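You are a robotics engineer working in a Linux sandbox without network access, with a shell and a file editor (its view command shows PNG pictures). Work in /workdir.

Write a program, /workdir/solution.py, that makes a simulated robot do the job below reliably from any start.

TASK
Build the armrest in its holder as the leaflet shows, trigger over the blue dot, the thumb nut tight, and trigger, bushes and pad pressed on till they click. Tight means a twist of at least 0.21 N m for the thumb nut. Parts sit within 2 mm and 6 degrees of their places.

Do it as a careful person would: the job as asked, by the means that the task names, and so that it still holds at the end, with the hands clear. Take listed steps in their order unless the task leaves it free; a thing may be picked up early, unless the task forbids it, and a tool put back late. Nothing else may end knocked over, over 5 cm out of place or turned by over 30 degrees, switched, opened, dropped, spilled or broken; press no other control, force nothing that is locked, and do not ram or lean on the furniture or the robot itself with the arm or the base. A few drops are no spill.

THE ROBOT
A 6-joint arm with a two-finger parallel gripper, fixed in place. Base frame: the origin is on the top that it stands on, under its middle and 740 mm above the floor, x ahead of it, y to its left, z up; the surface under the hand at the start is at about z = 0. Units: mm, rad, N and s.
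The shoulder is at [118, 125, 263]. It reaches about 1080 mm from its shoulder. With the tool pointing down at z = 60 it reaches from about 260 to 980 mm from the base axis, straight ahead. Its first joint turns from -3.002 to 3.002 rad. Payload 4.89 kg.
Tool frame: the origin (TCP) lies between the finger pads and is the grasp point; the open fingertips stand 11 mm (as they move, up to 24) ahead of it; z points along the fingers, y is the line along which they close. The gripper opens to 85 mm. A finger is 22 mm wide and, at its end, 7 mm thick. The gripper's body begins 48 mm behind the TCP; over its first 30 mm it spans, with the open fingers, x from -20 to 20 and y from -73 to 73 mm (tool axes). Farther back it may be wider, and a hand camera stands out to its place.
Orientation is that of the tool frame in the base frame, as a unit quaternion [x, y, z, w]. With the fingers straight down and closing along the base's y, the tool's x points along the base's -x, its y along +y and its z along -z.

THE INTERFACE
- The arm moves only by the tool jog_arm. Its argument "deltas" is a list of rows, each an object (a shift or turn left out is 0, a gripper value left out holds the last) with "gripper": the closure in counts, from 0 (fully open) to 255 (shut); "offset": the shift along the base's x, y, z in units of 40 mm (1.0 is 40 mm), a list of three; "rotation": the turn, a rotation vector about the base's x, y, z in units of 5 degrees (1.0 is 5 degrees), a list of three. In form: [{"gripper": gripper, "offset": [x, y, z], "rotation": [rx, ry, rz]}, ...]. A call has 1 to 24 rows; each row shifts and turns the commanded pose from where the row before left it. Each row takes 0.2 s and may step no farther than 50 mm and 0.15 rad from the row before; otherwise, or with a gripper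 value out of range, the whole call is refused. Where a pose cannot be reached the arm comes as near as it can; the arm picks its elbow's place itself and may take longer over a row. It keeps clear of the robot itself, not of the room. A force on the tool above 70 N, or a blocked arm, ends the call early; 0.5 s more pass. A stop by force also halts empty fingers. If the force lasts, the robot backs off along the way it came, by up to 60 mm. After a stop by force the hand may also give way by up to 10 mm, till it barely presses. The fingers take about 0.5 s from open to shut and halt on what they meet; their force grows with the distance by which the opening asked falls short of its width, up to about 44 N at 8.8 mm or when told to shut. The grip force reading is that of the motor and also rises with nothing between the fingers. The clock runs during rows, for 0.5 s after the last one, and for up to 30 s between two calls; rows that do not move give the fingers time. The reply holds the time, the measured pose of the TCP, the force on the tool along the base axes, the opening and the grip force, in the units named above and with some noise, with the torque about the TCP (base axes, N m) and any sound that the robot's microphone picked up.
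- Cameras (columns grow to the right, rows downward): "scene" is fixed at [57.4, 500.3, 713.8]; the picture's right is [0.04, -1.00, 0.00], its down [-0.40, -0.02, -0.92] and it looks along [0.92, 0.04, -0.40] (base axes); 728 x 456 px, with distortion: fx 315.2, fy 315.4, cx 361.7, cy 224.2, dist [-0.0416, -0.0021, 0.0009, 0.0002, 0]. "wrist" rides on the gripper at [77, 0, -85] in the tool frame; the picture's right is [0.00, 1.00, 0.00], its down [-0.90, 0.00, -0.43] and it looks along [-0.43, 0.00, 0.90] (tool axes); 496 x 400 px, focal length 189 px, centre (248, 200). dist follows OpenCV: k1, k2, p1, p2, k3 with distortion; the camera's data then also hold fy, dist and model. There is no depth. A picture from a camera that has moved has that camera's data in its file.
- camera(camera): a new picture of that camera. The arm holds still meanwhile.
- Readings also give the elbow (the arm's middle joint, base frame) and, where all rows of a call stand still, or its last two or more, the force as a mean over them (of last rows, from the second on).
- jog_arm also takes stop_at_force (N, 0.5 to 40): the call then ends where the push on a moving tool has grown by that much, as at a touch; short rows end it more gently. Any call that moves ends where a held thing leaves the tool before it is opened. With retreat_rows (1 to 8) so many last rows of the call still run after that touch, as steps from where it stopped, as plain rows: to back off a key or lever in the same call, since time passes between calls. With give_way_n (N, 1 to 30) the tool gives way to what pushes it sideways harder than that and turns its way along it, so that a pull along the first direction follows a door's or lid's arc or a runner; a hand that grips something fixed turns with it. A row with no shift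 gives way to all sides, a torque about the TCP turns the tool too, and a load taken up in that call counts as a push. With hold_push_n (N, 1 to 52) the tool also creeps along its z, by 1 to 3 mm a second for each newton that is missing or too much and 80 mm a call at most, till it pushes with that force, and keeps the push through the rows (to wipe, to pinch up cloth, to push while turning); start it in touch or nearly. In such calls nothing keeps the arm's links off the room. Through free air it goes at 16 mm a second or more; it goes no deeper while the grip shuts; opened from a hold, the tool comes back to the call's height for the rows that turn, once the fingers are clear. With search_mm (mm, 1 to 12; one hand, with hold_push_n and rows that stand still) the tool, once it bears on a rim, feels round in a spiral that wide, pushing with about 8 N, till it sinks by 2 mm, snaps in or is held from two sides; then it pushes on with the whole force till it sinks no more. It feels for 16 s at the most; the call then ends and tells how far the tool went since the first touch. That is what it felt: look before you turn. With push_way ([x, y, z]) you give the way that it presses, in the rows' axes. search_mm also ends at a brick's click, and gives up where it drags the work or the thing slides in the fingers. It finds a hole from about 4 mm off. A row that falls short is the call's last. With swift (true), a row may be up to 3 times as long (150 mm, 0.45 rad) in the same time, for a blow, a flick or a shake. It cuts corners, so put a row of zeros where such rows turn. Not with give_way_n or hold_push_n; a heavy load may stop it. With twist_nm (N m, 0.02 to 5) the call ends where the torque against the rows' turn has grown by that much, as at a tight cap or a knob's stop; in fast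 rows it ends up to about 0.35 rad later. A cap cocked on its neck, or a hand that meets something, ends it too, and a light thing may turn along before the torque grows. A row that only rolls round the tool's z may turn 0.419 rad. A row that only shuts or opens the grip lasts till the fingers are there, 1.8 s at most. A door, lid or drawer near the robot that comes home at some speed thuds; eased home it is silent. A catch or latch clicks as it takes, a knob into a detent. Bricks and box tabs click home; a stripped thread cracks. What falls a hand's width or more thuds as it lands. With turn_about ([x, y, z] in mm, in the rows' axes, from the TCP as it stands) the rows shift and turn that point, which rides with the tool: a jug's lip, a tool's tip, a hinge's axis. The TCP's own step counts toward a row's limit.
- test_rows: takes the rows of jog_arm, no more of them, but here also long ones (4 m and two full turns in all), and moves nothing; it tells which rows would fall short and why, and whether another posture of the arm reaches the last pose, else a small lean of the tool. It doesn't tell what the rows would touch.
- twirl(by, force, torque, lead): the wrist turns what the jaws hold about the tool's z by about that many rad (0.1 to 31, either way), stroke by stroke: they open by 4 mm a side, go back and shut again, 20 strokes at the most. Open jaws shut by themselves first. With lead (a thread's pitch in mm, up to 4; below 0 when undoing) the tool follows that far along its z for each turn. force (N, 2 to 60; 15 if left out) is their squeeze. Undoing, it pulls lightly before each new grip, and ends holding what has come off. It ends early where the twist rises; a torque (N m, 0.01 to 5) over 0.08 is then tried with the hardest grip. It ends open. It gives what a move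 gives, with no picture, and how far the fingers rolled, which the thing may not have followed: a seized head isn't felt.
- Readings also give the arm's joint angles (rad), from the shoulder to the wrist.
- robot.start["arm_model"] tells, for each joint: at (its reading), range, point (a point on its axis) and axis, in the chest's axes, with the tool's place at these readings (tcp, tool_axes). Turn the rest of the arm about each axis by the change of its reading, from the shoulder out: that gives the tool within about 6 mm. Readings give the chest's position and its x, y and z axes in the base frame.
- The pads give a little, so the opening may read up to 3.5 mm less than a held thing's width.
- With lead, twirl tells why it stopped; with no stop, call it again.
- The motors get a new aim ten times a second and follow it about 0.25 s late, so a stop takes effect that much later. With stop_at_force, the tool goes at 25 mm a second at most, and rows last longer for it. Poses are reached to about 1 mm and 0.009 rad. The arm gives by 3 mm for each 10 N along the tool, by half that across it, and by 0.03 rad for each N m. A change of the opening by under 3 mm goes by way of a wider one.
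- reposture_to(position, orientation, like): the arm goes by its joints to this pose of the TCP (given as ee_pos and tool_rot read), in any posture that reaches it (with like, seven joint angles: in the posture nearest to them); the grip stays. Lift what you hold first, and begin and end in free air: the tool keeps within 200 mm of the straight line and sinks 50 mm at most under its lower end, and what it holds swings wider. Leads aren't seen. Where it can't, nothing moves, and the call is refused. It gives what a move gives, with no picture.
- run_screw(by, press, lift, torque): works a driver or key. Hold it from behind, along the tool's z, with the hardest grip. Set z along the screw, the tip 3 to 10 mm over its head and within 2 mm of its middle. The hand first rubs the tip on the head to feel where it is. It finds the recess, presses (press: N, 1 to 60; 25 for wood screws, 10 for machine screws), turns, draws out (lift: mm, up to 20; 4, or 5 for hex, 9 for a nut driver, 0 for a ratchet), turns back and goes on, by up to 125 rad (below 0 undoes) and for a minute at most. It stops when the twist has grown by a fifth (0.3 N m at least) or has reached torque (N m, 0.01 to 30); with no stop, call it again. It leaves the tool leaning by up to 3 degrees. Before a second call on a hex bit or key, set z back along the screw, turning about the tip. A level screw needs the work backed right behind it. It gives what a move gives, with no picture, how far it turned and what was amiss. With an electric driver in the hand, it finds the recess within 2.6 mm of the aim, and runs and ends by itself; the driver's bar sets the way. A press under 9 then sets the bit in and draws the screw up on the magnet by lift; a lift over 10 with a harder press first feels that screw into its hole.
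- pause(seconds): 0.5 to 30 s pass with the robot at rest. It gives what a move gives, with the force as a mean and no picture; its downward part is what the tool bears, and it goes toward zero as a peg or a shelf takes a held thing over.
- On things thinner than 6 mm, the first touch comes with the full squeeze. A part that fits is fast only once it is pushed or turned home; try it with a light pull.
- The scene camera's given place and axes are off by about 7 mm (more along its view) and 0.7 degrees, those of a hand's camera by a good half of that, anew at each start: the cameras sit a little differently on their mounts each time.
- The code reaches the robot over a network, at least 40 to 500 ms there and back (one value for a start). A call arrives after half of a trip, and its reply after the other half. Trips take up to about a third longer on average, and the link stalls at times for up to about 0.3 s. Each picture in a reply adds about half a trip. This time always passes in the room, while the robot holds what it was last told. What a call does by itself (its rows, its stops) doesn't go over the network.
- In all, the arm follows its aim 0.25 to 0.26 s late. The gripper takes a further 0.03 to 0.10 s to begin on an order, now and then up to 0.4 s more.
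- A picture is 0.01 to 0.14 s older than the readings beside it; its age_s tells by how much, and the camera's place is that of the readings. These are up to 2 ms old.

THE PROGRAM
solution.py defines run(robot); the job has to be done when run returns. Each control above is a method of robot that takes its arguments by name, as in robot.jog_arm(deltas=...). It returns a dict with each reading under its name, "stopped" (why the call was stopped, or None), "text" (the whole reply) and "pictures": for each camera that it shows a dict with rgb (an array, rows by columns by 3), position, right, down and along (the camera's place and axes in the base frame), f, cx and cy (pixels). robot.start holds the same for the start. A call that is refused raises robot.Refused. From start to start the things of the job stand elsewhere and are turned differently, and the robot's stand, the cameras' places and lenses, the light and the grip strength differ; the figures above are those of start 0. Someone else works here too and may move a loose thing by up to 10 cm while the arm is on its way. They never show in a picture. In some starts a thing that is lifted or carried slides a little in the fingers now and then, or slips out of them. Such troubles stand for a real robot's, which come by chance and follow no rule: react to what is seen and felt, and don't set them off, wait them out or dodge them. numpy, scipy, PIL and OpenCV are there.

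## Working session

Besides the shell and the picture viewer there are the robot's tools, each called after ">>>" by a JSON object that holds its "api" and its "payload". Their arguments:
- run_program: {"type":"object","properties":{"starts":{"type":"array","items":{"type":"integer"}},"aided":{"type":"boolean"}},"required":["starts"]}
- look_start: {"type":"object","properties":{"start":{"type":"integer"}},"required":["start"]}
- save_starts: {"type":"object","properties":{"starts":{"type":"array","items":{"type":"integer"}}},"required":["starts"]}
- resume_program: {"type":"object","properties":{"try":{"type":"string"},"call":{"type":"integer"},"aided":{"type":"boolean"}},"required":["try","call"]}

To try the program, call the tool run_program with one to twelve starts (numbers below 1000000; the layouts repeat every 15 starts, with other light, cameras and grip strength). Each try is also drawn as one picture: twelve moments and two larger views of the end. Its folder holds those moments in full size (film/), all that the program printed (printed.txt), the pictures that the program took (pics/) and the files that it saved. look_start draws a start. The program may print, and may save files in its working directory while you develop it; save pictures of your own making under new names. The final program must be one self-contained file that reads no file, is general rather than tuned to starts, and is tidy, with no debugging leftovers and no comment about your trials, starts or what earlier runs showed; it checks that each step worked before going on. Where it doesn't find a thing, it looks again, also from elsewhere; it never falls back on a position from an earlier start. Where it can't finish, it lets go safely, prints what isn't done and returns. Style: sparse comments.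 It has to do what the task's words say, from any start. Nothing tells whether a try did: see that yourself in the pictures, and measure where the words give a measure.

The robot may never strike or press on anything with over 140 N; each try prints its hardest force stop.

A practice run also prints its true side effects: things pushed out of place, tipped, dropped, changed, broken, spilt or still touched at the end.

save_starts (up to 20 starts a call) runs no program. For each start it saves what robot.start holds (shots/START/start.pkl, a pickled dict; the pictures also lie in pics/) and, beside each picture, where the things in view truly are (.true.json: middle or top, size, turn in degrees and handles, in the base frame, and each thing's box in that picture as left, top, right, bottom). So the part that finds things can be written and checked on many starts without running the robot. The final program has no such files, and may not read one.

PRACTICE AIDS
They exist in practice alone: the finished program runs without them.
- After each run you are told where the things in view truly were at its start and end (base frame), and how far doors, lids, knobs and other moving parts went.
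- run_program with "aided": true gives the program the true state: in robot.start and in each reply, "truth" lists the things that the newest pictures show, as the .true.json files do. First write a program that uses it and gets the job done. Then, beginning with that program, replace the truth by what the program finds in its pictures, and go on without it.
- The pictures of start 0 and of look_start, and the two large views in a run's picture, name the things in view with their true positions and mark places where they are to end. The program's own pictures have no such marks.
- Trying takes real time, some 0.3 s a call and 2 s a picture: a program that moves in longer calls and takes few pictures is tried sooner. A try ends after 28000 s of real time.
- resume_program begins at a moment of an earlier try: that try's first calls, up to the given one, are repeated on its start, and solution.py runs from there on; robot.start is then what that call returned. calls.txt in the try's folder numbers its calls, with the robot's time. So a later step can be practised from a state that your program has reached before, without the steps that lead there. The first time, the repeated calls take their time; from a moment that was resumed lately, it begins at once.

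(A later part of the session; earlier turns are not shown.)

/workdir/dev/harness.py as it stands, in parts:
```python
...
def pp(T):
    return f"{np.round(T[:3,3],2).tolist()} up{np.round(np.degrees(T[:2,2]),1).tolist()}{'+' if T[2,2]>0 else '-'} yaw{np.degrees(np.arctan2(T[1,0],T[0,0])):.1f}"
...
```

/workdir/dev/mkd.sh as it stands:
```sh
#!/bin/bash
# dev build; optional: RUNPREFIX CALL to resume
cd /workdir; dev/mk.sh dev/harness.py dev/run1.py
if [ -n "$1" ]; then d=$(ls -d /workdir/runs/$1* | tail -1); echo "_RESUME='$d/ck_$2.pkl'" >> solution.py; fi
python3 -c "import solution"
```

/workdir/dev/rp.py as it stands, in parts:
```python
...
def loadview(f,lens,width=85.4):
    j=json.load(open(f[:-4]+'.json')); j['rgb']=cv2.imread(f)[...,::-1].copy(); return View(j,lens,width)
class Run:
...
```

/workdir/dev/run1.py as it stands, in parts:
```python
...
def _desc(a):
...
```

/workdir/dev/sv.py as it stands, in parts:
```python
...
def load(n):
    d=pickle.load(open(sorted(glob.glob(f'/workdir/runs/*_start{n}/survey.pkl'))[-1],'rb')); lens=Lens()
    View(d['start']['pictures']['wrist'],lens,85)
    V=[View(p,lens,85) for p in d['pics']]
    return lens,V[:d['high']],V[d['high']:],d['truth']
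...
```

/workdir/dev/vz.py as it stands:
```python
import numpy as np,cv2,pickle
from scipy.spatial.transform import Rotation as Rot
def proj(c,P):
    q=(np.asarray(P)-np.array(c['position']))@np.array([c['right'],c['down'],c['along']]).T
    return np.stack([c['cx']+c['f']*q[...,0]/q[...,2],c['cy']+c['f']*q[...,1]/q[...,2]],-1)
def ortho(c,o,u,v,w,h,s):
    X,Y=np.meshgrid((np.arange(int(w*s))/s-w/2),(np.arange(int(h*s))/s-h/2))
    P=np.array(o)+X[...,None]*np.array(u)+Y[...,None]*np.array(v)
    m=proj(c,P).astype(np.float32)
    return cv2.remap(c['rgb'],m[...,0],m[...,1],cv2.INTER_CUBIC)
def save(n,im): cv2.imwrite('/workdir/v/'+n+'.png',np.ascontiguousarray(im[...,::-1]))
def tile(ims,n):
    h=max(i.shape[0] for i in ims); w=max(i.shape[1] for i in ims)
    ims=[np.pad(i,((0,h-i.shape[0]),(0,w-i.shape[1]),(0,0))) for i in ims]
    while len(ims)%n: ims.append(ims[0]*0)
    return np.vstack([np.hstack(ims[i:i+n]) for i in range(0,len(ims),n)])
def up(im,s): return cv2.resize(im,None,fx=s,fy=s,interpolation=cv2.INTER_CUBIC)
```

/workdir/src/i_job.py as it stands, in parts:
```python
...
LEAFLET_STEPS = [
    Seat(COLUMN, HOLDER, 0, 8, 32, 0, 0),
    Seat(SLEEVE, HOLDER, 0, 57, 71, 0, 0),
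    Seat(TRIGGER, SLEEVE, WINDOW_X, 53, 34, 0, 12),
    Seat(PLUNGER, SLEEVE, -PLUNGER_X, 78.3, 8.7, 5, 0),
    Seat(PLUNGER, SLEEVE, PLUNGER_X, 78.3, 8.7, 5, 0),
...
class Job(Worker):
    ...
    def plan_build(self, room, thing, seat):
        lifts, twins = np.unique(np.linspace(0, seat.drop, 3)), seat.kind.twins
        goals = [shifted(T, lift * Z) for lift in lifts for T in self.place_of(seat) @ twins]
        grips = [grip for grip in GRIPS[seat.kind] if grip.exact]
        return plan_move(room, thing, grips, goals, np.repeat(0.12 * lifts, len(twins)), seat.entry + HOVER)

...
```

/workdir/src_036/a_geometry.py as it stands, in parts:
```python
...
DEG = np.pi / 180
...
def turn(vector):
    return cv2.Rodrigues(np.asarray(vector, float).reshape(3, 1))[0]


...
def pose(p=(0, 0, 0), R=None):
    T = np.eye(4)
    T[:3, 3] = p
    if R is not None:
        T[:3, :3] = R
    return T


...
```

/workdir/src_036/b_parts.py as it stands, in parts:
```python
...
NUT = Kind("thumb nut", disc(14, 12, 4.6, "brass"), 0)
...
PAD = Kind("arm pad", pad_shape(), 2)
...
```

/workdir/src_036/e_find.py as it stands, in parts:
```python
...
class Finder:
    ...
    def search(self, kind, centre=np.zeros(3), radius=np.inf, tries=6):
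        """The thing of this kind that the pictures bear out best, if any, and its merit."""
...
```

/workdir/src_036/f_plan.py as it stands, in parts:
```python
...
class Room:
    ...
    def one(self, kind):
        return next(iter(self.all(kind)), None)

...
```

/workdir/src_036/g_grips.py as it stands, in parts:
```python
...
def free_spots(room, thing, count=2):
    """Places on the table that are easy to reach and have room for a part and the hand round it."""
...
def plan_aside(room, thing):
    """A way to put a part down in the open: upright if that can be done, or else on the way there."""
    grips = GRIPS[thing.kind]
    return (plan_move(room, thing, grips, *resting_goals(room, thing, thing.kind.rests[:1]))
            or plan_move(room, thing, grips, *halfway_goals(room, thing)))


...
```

>>> {"api": "run_program", "payload": {"starts": [116,117,118,119,120,121,122,123,124,125,126,130]}}

```text
start 116: the program ran to its end; ended at 935 s after 486 calls; force stops 0; side effects: none; picture: runs/036_start116/film.png
truly, at the start (base frame, mm): armrest column middle [420.0, 49.0, 72.0], turned 140.0 degrees; armrest sleeve middle [451.0, -192.0, 56.0], turned 54.0 degrees; ball plunger middle [220.0, -475.0, 8.0], turned 88.0 degrees; ball plunger middle [458.0, -687.0, 20.0], turned -52.0 degrees; glide ring middle [328.0, -662.0, 26.0], turned -89.0 degrees; swivel plate middle [513.0, -475.0, 21.0], turned 120.0 degrees; steel washer middle [398.0, -481.0, 25.0], turned -89.0 degrees; height trigger middle [362.0, -329.0, 22.0], turned -16.0 degrees; thumb nut middle [417.0, -737.0, 6.0], turned -152.0 degrees; pad bush middle [283.0, -625.0, 15.0], turned -16.0 degrees; pad bush middle [294.0, -401.0, 16.0], turned -53.0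 degrees; soft arm pad middle [312.0, 42.0, 27.0], turned -86.0 degrees
truly, at the end (base frame, mm): armrest sleeve middle [290.0, -317.0, 113.0], turned -91.0 degrees; soft arm pad middle [290.0, -340.0, 170.0], turned 89.0 degrees; small parts board middle [405.0, -571.0, 15.0], turned -89.0 degrees
The armrest is built.

start 117: the program ran to its end; ended at 1059 s after 501 calls; force stops 0; side effects: none; picture: runs/036_start117/film.png
truly, at the start (base frame, mm): armrest column middle [1097.0, 166.0, 72.0], turned 85.0 degrees; armrest sleeve middle [810.0, 91.0, 56.0], turned 55.0 degrees; ball plunger middle [555.0, -21.0, 20.0], turned -61.0 degrees; ball plunger middle [790.0, -1.0, 8.0], turned 172.0 degrees; glide ring middle [497.0, 172.0, 26.0], turned 178.0 degrees; swivel plate middle [660.0, 268.0, 9.0], turned -60.0 degrees; steel washer middle [674.0, 91.0, 25.0], turned 178.0 degrees; height trigger middle [612.0, 138.0, 34.0], turned -180.0 degrees; thumb nut middle [897.0, 84.0, 6.0], turned 6.0 degrees; pad bush middle [494.0, 296.0, 8.0], turned -73.0 degrees; pad bush middle [505.0, 224.0, 8.0], turned 172.0 degrees; soft arm pad middle [1038.0, 311.0, 21.0], turned -163.0 degrees; leaflet middle [717.0, -147.0, 133.0], turned -180.0 degrees; grease tin middle [370.0, -180.0, 36.0], turned 180.0 degrees; small parts board middle [584.0, 89.0, 15.0], turned 178.0 degrees
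truly, at the end (base frame, mm): armrest column middle [810.0, 210.0, 68.0], turned 0.0 degrees; armrest sleeve middle [833.0, 210.0, 113.0], turned 180.0 degrees; soft arm pad middle [809.0, 211.0, 170.0], turned -180.0 degrees; small parts board middle [584.0, 89.0, 15.0], turned 178.0 degrees; sleeve board middle [1066.0, 165.0, 19.0], turned -176.0 degrees; leaflet middle [717.0, -147.0, 133.0], turned -180.0 degrees
Setback: the arm pad slipped out of the fingers.
The armrest is built.

start 118: the program ran to its end; ended at 1015 s after 538 calls; force stops 0; side effects: none; picture: runs/036_start118/film.png
truly, at the start (base frame, mm): armrest column middle [803.0, 78.0, 60.0], turned -130.0 degrees; armrest sleeve middle [1121.0, 136.0, 68.0], turned -78.0 degrees; ball plunger middle [547.0, 75.0, 20.0], turned 171.0 degrees; ball plunger middle [626.0, 79.0, 20.0], turned -110.0 degrees; glide ring middle [499.0, 214.0, 26.0], turned 175.0 degrees; swivel plate middle [911.0, 49.0, 9.0], turned 83.0 degrees; steel washer middle [672.0, 124.0, 25.0], turned 175.0 degrees; height trigger middle [450.0, 231.0, 22.0], turned 37.0 degrees; thumb nut middle [910.0, 212.0, 12.0], turned -33.0 degrees; pad bush middle [734.0, 180.0, 8.0], turned -121.0 degrees; pad bush middle [576.0, 263.0, 8.0], turned -104.0 degrees; soft arm pad middle [811.0, 331.0, 19.0], turned -178.0 degrees; grease tin middle [420.0, -130.0, 36.0], turned 180.0 degrees
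truly, at the end (base frame, mm): armrest sleeve middle [884.0, 260.0, 113.0], turned 179.0 degrees; soft arm pad middle [860.0, 260.0, 170.0], turned 178.0 degrees; sleeve board middle [1122.0, 214.0, 19.0], turned -180.0 degrees; small parts board middle [582.0, 127.0, 15.0], turned 175.0 degrees; leaflet middle [860.0, -129.0, 133.0], turned 180.0 degrees
The armrest is built.

start 119: the program ran to its end; ended at 986 s after 468 calls; force stops 0; side effects: none; picture: runs/036_start119/film.png
truly, at the start (base frame, mm): armrest column middle [1120.0, 115.0, 72.0], turned 75.0 degrees; armrest sleeve middle [1098.0, -95.0, 68.0], turned 95.0 degrees; ball plunger middle [730.0, 123.0, 8.0], turned 81.0 degrees; glide ring middle [446.0, 56.0, 26.0], turned 179.0 degrees; swivel plate middle [532.0, -101.0, 33.0], turned 179.0 degrees; steel washer middle [624.0, -24.0, 25.0], turned 179.0 degrees; height trigger middle [888.0, -77.0, 22.0], turned -151.0 degrees; thumb nut middle [508.0, -175.0, 6.0], turned 162.0 degrees; pad bush middle [578.0, 137.0, 8.0], turned -136.0 degrees; pad bush middle [577.0, -161.0, 8.0], turned 18.0 degrees; soft arm pad middle [1005.0, 125.0, 26.0], turned -114.0 degrees; leaflet middle [685.0, -310.0, 133.0], turned -179.0 degrees; small parts board middle [534.0, -26.0, 15.0], turned 179.0 degrees; grease tin middle [370.0, -330.0, 36.0], turned 180.0 degrees
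truly, at the end (base frame, mm): armrest column middle [810.0, 60.0, 68.0], turned 0.0 degrees; armrest sleeve middle [833.0, 60.0, 113.0], turned 179.0 degrees; soft arm pad middle [809.0, 60.0, 170.0], turned 179.0 degrees; sleeve board middle [1070.0, 10.0, 19.0], turned -179.0 degrees; small parts board middle [534.0, -26.0, 15.0], turned 179.0 degrees; leaflet middle [685.0, -310.0, 133.0], turned -179.0 degrees
The armrest is built.

start 120: the program ran to its end; ended at 1470 s after 707 calls; force stops 0; side effects: none; picture: runs/036_start120/film.png
truly, at the start (base frame, mm): armrest column middle [901.0, -75.0, 60.0], turned 26.0 degrees; armrest sleeve middle [1112.0, 74.0, 68.0], turned -68.0 degrees; ball plunger middle [732.0, 157.0, 8.0], turned 80.0 degrees; ball plunger middle [724.0, 32.0, 20.0], turned -9.0 degrees; glide ring middle [504.0, 111.0, 26.0], turned -176.0 degrees; swivel plate middle [722.0, -80.0, 17.0], turned -176.0 degrees; steel washer middle [689.0, 49.0, 25.0], turned -176.0 degrees; height trigger middle [603.0, 164.0, 22.0], turned -91.0 degrees; thumb nut middle [731.0, 216.0, 13.0], turned -147.0 degrees; pad bush middle [498.0, -84.0, 20.0], turned -13.0 degrees; pad bush middle [687.0, 221.0, 8.0], turned 150.0 degrees; soft arm pad middle [909.0, 195.0, 24.0], turned -75.0 degrees; small parts board middle [600.0, 38.0, 15.0], turned -176.0 degrees
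truly, at the end (base frame, mm): armrest column middle [810.0, 160.0, 68.0], turned 0.0 degrees; armrest sleeve middle [834.0, 160.0, 113.0], turned 180.0 degrees; swivel plate middle [810.0, 160.0, 157.0], turned 180.0 degrees; soft arm pad middle [810.0, 160.0, 170.0], turned 0.0 degrees; small parts board middle [599.0, 38.0, 15.0], turned -176.0 degrees; sleeve board middle [1048.0, 109.0, 19.0], turned -175.0 degrees; leaflet middle [788.0, -231.0, 133.0], turned -180.0 degrees
Setback: the thumb nut does not catch.
The armrest is built.

start 121: the program ran to its end; ended at 1189 s after 624 calls; force stops 0; side effects: none; picture: runs/036_start121/film.png
truly, at the start (base frame, mm): armrest column middle [865.0, -39.0, 60.0], turned 6.0 degrees; armrest sleeve middle [1067.0, 175.0, 56.0], turned 171.0 degrees; ball plunger middle [462.0, 156.0, 8.0], turned -121.0 degrees; glide ring middle [480.0, 95.0, 26.0], turned -180.0 degrees; swivel plate middle [394.0, 15.0, 16.0], turned 154.0 degrees; steel washer middle [660.0, 20.0, 25.0], turned -180.0 degrees; height trigger middle [720.0, 35.0, 8.0], turned 80.0 degrees; thumb nut middle [573.0, 150.0, 6.0], turned -124.0 degrees; pad bush middle [497.0, -91.0, 20.0], turned -38.0 degrees; pad bush middle [720.0, -72.0, 8.0], turned 115.0 degrees; soft arm pad middle [1080.0, -23.0, 27.0], turned -61.0 degrees; grease tin middle [370.0, -280.0, 36.0], turned 180.0 degrees
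truly, at the end (base frame, mm): armrest column middle [810.0, 110.0, 68.0], turned -1.0 degrees; armrest sleeve middle [834.0, 109.0, 113.0], turned 179.0 degrees; swivel plate middle [810.0, 110.0, 157.0], turned 180.0 degrees; soft arm pad middle [810.0, 110.0, 170.0], turned -1.0 degrees; sleeve board middle [1016.0, 17.0, 19.0], turned -179.0 degrees; small parts board middle [576.0, 15.0, 15.0], turned 180.0 degrees; leaflet middle [824.0, -258.0, 133.0], turned -179.0 degrees
Setback: the trigger slipped out of the fingers.
Setback: the thumb nut slipped out of the fingers.
Setback: the thumb nut does not catch.
Setback: the fingers met something on the way to the pad bush.
The armrest is built.

start 122: the program ran to its end; ended at 1384 s after 601 calls; force stops 0; side effects: none; picture: runs/036_start122/film.png
truly, at the start (base frame, mm): armrest column middle [810.0, 75.0, 11.0], turned 86.0 degrees; armrest sleeve middle [908.0, 149.0, 69.0], turned -158.0 degrees; ball plunger middle [718.0, 108.0, 8.0], turned 42.0 degrees; ball plunger middle [684.0, 202.0, 8.0], turned -35.0 degrees; glide ring middle [448.0, 93.0, 26.0], turned -171.0 degrees; swivel plate middle [790.0, -83.0, 9.0], turned -173.0 degrees; steel washer middle [637.0, 48.0, 25.0], turned -171.0 degrees; height trigger middle [545.0, -54.0, 34.0], turned -23.0 degrees; thumb nut middle [754.0, 153.0, 14.0], turned 81.0 degrees; pad bush middle [488.0, 211.0, 8.0], turned -2.0 degrees; pad bush middle [730.0, 45.0, 8.0], turned -127.0 degrees; soft arm pad middle [1077.0, 294.0, 23.0], turned -41.0 degrees; small parts board middle [549.0, 28.0, 15.0], turned -171.0 degrees
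truly, at the end (base frame, mm): armrest column middle [810.0, 160.0, 68.0], turned 0.0 degrees; armrest sleeve middle [834.0, 160.0, 113.0], turned 179.0 degrees; soft arm pad middle [811.0, 160.0, 170.0], turned -1.0 degrees; sleeve board middle [1030.0, 151.0, 19.0], turned 177.0 degrees; small parts board middle [549.0, 28.0, 15.0], turned -171.0 degrees; leaflet middle [897.0, -230.0, 133.0], turned -179.0 degrees
Setback: the thumb nut slipped out of the fingers.
Setback: the fingers met something on the way to the pad bush.
The armrest is built.

start 123: the program ran to its end; ended at 1087 s after 542 calls; force stops 0; side effects: none; picture: runs/036_start123/film.png
truly, at the start (base frame, mm): armrest column middle [770.0, 138.0, 72.0], turned 152.0 degrees; armrest sleeve middle [930.0, 196.0, 68.0], turned 66.0 degrees; ball plunger middle [491.0, 96.0, 16.0], turned 115.0 degrees; glide ring middle [329.0, -139.0, 26.0], turned -140.0 degrees; swivel plate middle [586.0, 56.0, 9.0], turned -141.0 degrees; steel washer middle [515.0, -81.0, 25.0], turned -140.0 degrees; height trigger middle [573.0, 260.0, 22.0], turned -82.0 degrees; thumb nut middle [563.0, -145.0, 18.0], turned 145.0 degrees; pad bush middle [394.0, -269.0, 20.0], turned 29.0 degrees; pad bush middle [213.0, -125.0, 8.0], turned 49.0 degrees; soft arm pad middle [709.0, 329.0, 23.0], turned 170.0 degrees; small parts board middle [449.0, -143.0, 15.0], turned -140.0 degrees; sleeve board middle [834.0, 234.0, 19.0], turned -124.0 degrees
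truly, at the end (base frame, mm): armrest column middle [530.0, 120.0, 68.0], turned -134.0 degrees; armrest sleeve middle [547.0, 137.0, 113.0], turned -134.0 degrees; swivel plate middle [531.0, 120.0, 157.0], turned -135.0 degrees; height trigger middle [586.0, 178.0, 132.0], turned 46.0 degrees; soft arm pad middle [531.0, 120.0, 170.0], turned -135.0 degrees; sleeve board middle [834.0, 234.0, 19.0], turned -124.0 degrees; small parts board middle [449.0, -143.0, 15.0], turned -140.0 degrees
Setback: the fingers missed the ball plunger.
The armrest is built.

start 124: the program ran to its end; ended at 1149 s after 619 calls; force stops 0; side effects: none; picture: runs/036_start124/film.png
truly, at the start (base frame, mm): armrest column middle [821.0, -634.0, 60.0], turned -104.0 degrees; armrest sleeve middle [681.0, -458.0, 56.0], turned -2.0 degrees; ball plunger middle [361.0, -244.0, 8.0], turned 72.0 degrees; glide ring middle [528.0, -72.0, 26.0], turned 139.0 degrees; swivel plate middle [648.0, -77.0, 15.0], turned -61.0 degrees; steel washer middle [615.0, -247.0, 25.0], turned 139.0 degrees; height trigger middle [464.0, -184.0, 34.0], turned -172.0 degrees; thumb nut middle [856.0, -390.0, 6.0], turned 85.0 degrees; pad bush middle [557.0, -511.0, 8.0], turned 120.0 degrees; pad bush middle [548.0, -171.0, 20.0], turned 129.0 degrees; soft arm pad middle [1012.0, -412.0, 23.0], turned 69.0 degrees; leaflet middle [430.0, -588.0, 133.0], turned 133.0 degrees; grease tin middle [170.0, -353.0, 36.0], turned 135.0 degrees
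truly, at the end (base frame, mm): armrest column middle [757.0, -389.0, 68.0], turned -45.0 degrees; armrest sleeve middle [774.0, -406.0, 113.0], turned 135.0 degrees; swivel plate middle [757.0, -389.0, 157.0], turned -43.0 degrees; steel washer middle [782.0, -342.0, 6.0], turned 35.0 degrees; height trigger middle [814.0, -446.0, 132.0], turned 135.0 degrees; thumb nut middle [856.0, -390.0, 6.0], turned 85.0 degrees; pad bush middle [557.0, -511.0, 8.0], turned 120.0 degrees; pad bush middle [548.0, -171.0, 20.0], turned 129.0 degrees; soft arm pad middle [907.0, -196.0, 15.0], turned 140.0 degrees; small parts board middle [543.0, -191.0, 15.0], turned 139.0 degrees; sleeve board middle [962.0, -571.0, 19.0], turned 143.0 degrees
Setback: the swivel plate slipped out of the fingers.
Setback: the washer slipped out of the fingers.
Setback: the washer slipped out of the fingers.
Setback: the fingers missed the washer.
Setback: the fingers missed the washer.
Setback: the fingers missed the washer.
Setback: the fingers missed the washer.
Setback: the fingers missed the washer.
Setback: the fingers missed the washer.
Setback: the fingers missed the washer.
Setback: the fingers missed the washer.
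Stopped: the fingers missed the washer. Not built in: washer, thumb nut, pad bush, pad bush, arm pad

start 125: the program ran to its end; ended at 1675 s after 1027 calls; force stops 0; side effects: none; picture: runs/036_start125/film.png
truly, at the start (base frame, mm): armrest column middle [480.0, -241.0, 60.0], turned 35.0 degrees; armrest sleeve middle [441.0, -20.0, 68.0], turned 59.0 degrees; ball plunger middle [395.0, -742.0, 20.0], turned 135.0 degrees; ball plunger middle [422.0, -311.0, 8.0], turned 88.0 degrees; glide ring middle [292.0, -727.0, 26.0], turned -85.0 degrees; swivel plate middle [445.0, -492.0, 20.0], turned 95.0 degrees; steel washer middle [351.0, -541.0, 25.0], turned -85.0 degrees; height trigger middle [541.0, -622.0, 22.0], turned 144.0 degrees; thumb nut middle [331.0, -343.0, 14.0], turned 43.0 degrees; pad bush middle [473.0, -723.0, 20.0], turned 173.0 degrees; pad bush middle [202.0, -500.0, 8.0], turned 123.0 degrees; soft arm pad middle [270.0, -184.0, 27.0], turned 103.0 degrees; small parts board middle [364.0, -630.0, 15.0], turned -85.0 degrees; leaflet middle [662.0, -314.0, 133.0], turned -92.0 degrees; sleeve board middle [363.0, -100.0, 19.0], turned -90.0 degrees
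truly, at the end (base frame, mm): armrest column middle [290.0, -340.0, 68.0], turned -90.0 degrees; armrest sleeve middle [291.0, -317.0, 113.0], turned -90.0 degrees; swivel plate middle [291.0, -341.0, 157.0], turned 90.0 degrees; steel washer middle [291.0, -340.0, 156.0], turned -95.0 degrees; height trigger middle [291.0, -260.0, 132.0], turned 91.0 degrees; thumb nut middle [61.0, -435.0, 6.0], turned 45.0 degrees; pad bush middle [473.0, -723.0, 20.0], turned 173.0 degrees; pad bush middle [202.0, -500.0, 8.0], turned 123.0 degrees; soft arm pad middle [91.0, -792.0, 15.0], turned 80.0 degrees; small parts board middle [364.0, -630.0, 15.0], turned -85.0 degrees
Stopped: the thumb nut does not sit right. Not built in: thumb nut, pad bush, pad bush, arm pad

start 126: the program ran to its end; ended at 998 s after 510 calls; force stops 0; side effects: none; picture: runs/036_start126/film.png
truly, at the start (base frame, mm): armrest column middle [967.0, 56.0, 11.0], turned 17.0 degrees; armrest sleeve middle [1065.0, 170.0, 68.0], turned 148.0 degrees; ball plunger middle [714.0, -19.0, 8.0], turned 103.0 degrees; ball plunger middle [772.0, 290.0, 8.0], turned 159.0 degrees; glide ring middle [473.0, 157.0, 26.0], turned 174.0 degrees; swivel plate middle [677.0, 225.0, 16.0], turned -88.0 degrees; steel washer middle [645.0, 65.0, 25.0], turned 174.0 degrees; height trigger middle [459.0, 250.0, 22.0], turned 10.0 degrees; thumb nut middle [828.0, 2.0, 6.0], turned 13.0 degrees; pad bush middle [807.0, 133.0, 8.0], turned -29.0 degrees; pad bush middle [527.0, 54.0, 20.0], turned -119.0 degrees; soft arm pad middle [1012.0, 414.0, 23.0], turned 66.0 degrees; small parts board middle [555.0, 69.0, 15.0], turned 174.0 degrees
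truly, at the end (base frame, mm): armrest column middle [810.0, 210.0, 68.0], turned -180.0 degrees; armrest sleeve middle [834.0, 210.0, 113.0], turned -179.0 degrees; soft arm pad middle [811.0, 210.0, 170.0], turned 0.0 degrees; sleeve board middle [1039.0, 265.0, 19.0], turned -168.0 degrees; small parts board middle [555.0, 69.0, 15.0], turned 174.0 degrees; leaflet middle [823.0, -181.0, 133.0], turned 179.0 degrees
Setback: the pad bush slipped out of the fingers.
The armrest is built.

start 130: the program ran to its end; ended at 1175 s after 525 calls; force stops 0; side effects: none; picture: runs/036_start130/film.png
truly, at the start (base frame, mm): armrest column middle [1088.0, 96.0, 72.0], turned 7.0 degrees; armrest sleeve middle [856.0, 142.0, 56.0], turned 4.0 degrees; glide ring middle [468.0, 7.0, 26.0], turned -177.0 degrees; swivel plate middle [877.0, -75.0, 9.0], turned -96.0 degrees; steel washer middle [652.0, -58.0, 25.0], turned -177.0 degrees; height trigger middle [430.0, -78.0, 22.0], turned 170.0 degrees; thumb nut middle [754.0, 7.0, 11.0], turned -96.0 degrees; pad bush middle [394.0, -23.0, 8.0], turned 165.0 degrees; pad bush middle [621.0, 115.0, 8.0], turned -154.0 degrees; soft arm pad middle [1031.0, 225.0, 24.0], turned 101.0 degrees; grease tin middle [370.0, -330.0, 36.0], turned 180.0 degrees; small parts board middle [563.0, -68.0, 15.0], turned -177.0 degrees; leaflet middle [785.0, -325.0, 133.0], turned 177.0 degrees
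truly, at the end (base frame, mm): armrest column middle [810.0, 60.0, 68.0], turned 0.0 degrees; armrest sleeve middle [834.0, 59.0, 113.0], turned -180.0 degrees; swivel plate middle [810.0, 60.0, 157.0], turned 180.0 degrees; soft arm pad middle [810.0, 60.0, 170.0], turned 180.0 degrees; small parts board middle [563.0, -68.0, 15.0], turned -177.0 degrees; sleeve board middle [1085.0, 92.0, 19.0], turned -170.0 degrees; leaflet middle [785.0, -325.0, 133.0], turned 177.0 degrees
The armrest is built.
```

```bash
cd /workdir; cat > dev/cs.py <<'EOF'
# contact sheet: RUN first last step
import sys,glob,cv2,numpy as np,json
d=glob.glob('/workdir/runs/'+sys.argv[1])[0]+'/'
fs=sorted(glob.glob(d+'pics/*_wrist.png'),key=lambda f:int(f.split('/')[-1].split('_')[0]))
calls=[l.split() for l in open(d+'calls.txt') if 'camera' in l]
fs=fs[len(fs)-len(calls):]
sel=[(f,c) for f,c in zip(fs,calls) if int(sys.argv[2])<=int(c[0])<=int(sys.argv[3])][::int(sys.argv[4]) if len(sys.argv)>4 else 1][:30]
ims=[]
for f,c in sel:
    im=cv2.imread(f)[40:300,90:410].copy(); j=json.load(open(f[:-4]+'.json'))
    cv2.putText(im,f"#{c[0]} p{f.split('/')[-1][:-10]} {np.round(j['position']).astype(int).tolist()}",(2,14),0,.45,(0,0,255),1); ims.append(im)
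while len(ims)%6: ims.append(0*ims[0])
cv2.imwrite('/workdir/v/'+(sys.argv[5] if len(sys.argv)>5 else 'a')+'.png',np.vstack([np.hstack(ims[i:i+6]) for i in range(0,len(ims),6)]))
EOF
python3 dev/cs.py 036_start125 380 640 2 a; python3 dev/cs.py 036_start124 400 620 2 b; grep -n twirl runs/036_start125/calls.txt | head
```

```text
(no output)
```

View /workdir/v/a.png

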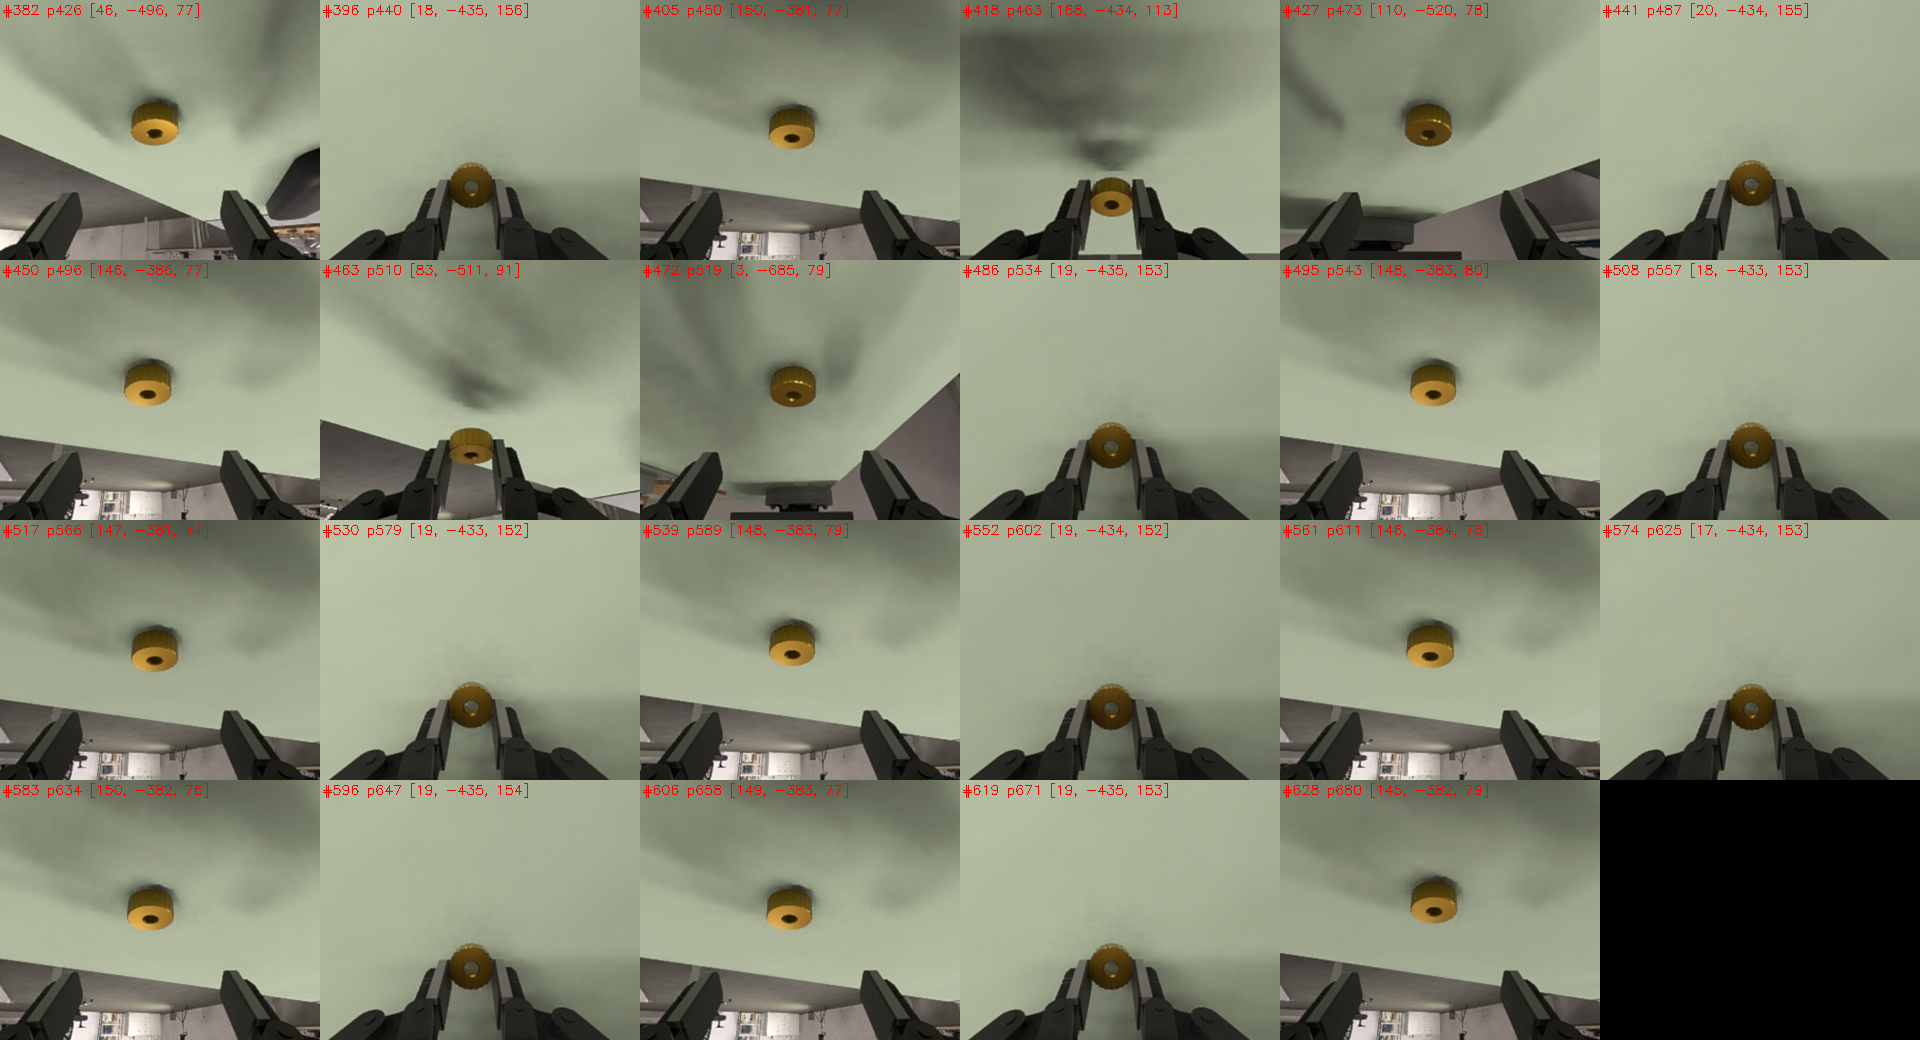

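View /workdir/v/b.png

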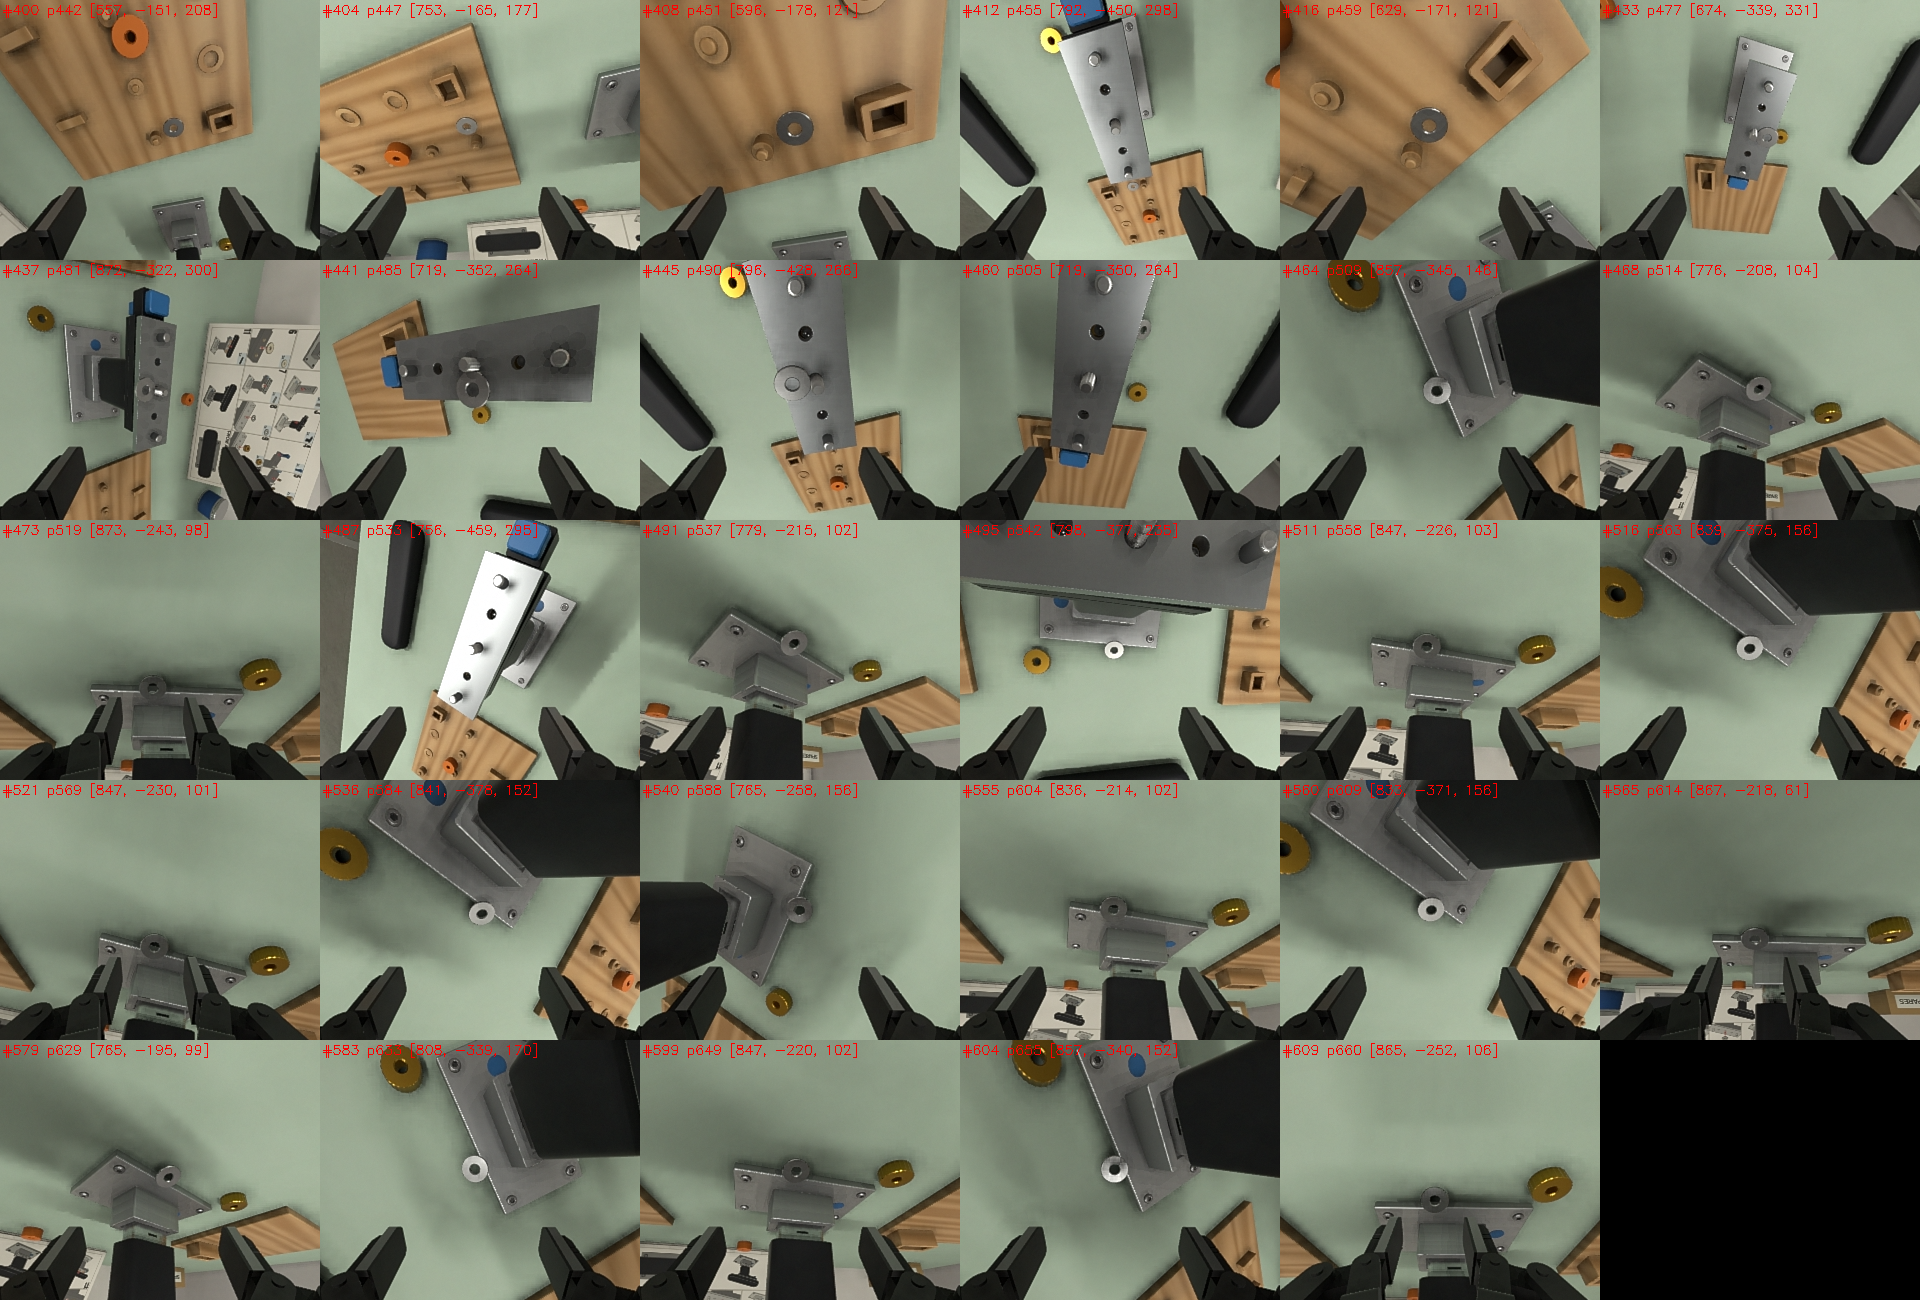

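```bash
cd /workdir/dev; ./mkd.sh; cat > u12.py <<'EOF'
from rp import *
def state(run,tag):
    r=Run(run)
    ck=[int(m.group(1)) for l in r.lines if (m:=re.search(r'checkpoint '+tag+r' after call (\d+)',l))][0]
    return r.state(ck)
def pics(run,lo,hi,lens):
    d=f'/workdir/runs/{run}/'
    fs=sorted(glob.glob(d+'pics/*_wrist.png'),key=lambda f:int(f.split('/')[-1].split('_')[0]))
    calls=[l.split() for l in open(d+'calls.txt') if 'camera' in l]; fs=fs[len(fs)-len(calls):]
    return [loadview(f,lens) for f,c in zip(fs,calls) if lo<=int(c[0])<=hi]
if __name__=='__main__':
    w=state('033_start50','thumb nut'); seat=LEAFLET_STEPS[8]
    for x in w.room.things: print(x.kind.name,S.pp(x.pose),x.built_in)
    n=w.room.one(NUT); w.room.one(PAD).pose=pose([91,-792,0],turn(Z*80*DEG))
    for T in (pose([61,-435,0]),pose([61,-435,0])@NUT.flip):
        n.pose=T; n.grips_tried=[]
        print('build',S._desc(w.plan_build(w.room,n,seat))); print('aside',S._desc(plan_aside(w.room,n)))
    print(free_spots(w.room,n))
EOF
python3 u12.py; cd ..; python3 dev/cs.py 036_start125 290 385 1 a
```

```text
parts board [363.23, -630.25, 0.0] up[0.0, -0.0]+ yaw-85.2 False
sleeve board [362.78, -100.23, -0.0] up[-0.0, 0.0]+ yaw-89.7 False
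leaflet [661.42, -313.02, 0.0] up[0.0, -0.0]+ yaw-91.8 False
carton [677.53, 94.69, -0.0] up[0.0, 0.0]+ yaw-86.7 False
grease tin [681.74, -781.24, -0.0] up[-0.0, -0.0]+ yaw75.6 False
arm pad [67.3, -796.78, -0.0] up[-0.0, 0.0]+ yaw-100.3 False
sleeve [289.82, -340.1, 56.37] up[-0.0, 0.3]+ yaw89.9 True
holder [289.86, -339.42, -0.0] up[0.0, -0.0]+ yaw90.0 False
swivel plate [289.75, -340.07, 147.85] up[-0.0, 0.2]+ yaw89.4 True
glide ring [289.13, -339.76, 144.93] up[0.3, -0.4]+ yaw90.5 True
pad bush [473.55, -723.23, 11.8] up[-0.0, -0.0]+ yaw75.2 False
pad bush [201.49, -499.75, -0.2] up[-0.0, -0.0]+ yaw109.4 False
thumb nut [95.46, -615.85, -0.2] up[0.0, 0.0]+ yaw-97.4 False
trigger [289.82, -258.84, 109.23] up[-0.0, -0.6]+ yaw89.5 True
ball plunger [290.17, -368.01, 135.28] up[-0.0, 0.3]+ yaw89.6 True
ball plunger [290.21, -311.77, 134.8] up[-0.2, 0.1]+ yaw89.8 True
washer [289.82, -339.33, 154.61] up[0.3, -0.1]+ yaw90.3 True
column [290.61, -339.46, 8.28] up[-0.2, 0.3]+ yaw90.0 True
build None
aside Plan(c3.6 w28 pt[0, 0, 6] tcp[11.1, 0.0, 26.3] lean15/15 open46.0/46.0 goal[70.0, -434.0, 0.3] up[-0.0, -0.0]+ yaw-40.0)
build None
aside Plan(c17.7 w28 pt[0, 0, 6] tcp[-12.0, 0.0, -13.8] lean45/45 open46.0/46.0 goal[14.63, -580.11, 14.41] up[-43.9, -36.8]+ yaw156.6)
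[array([  10.00006104, -584.00012207,    0.        ]), array([  70.00006104, -434.00012207,    0.        ])]
```

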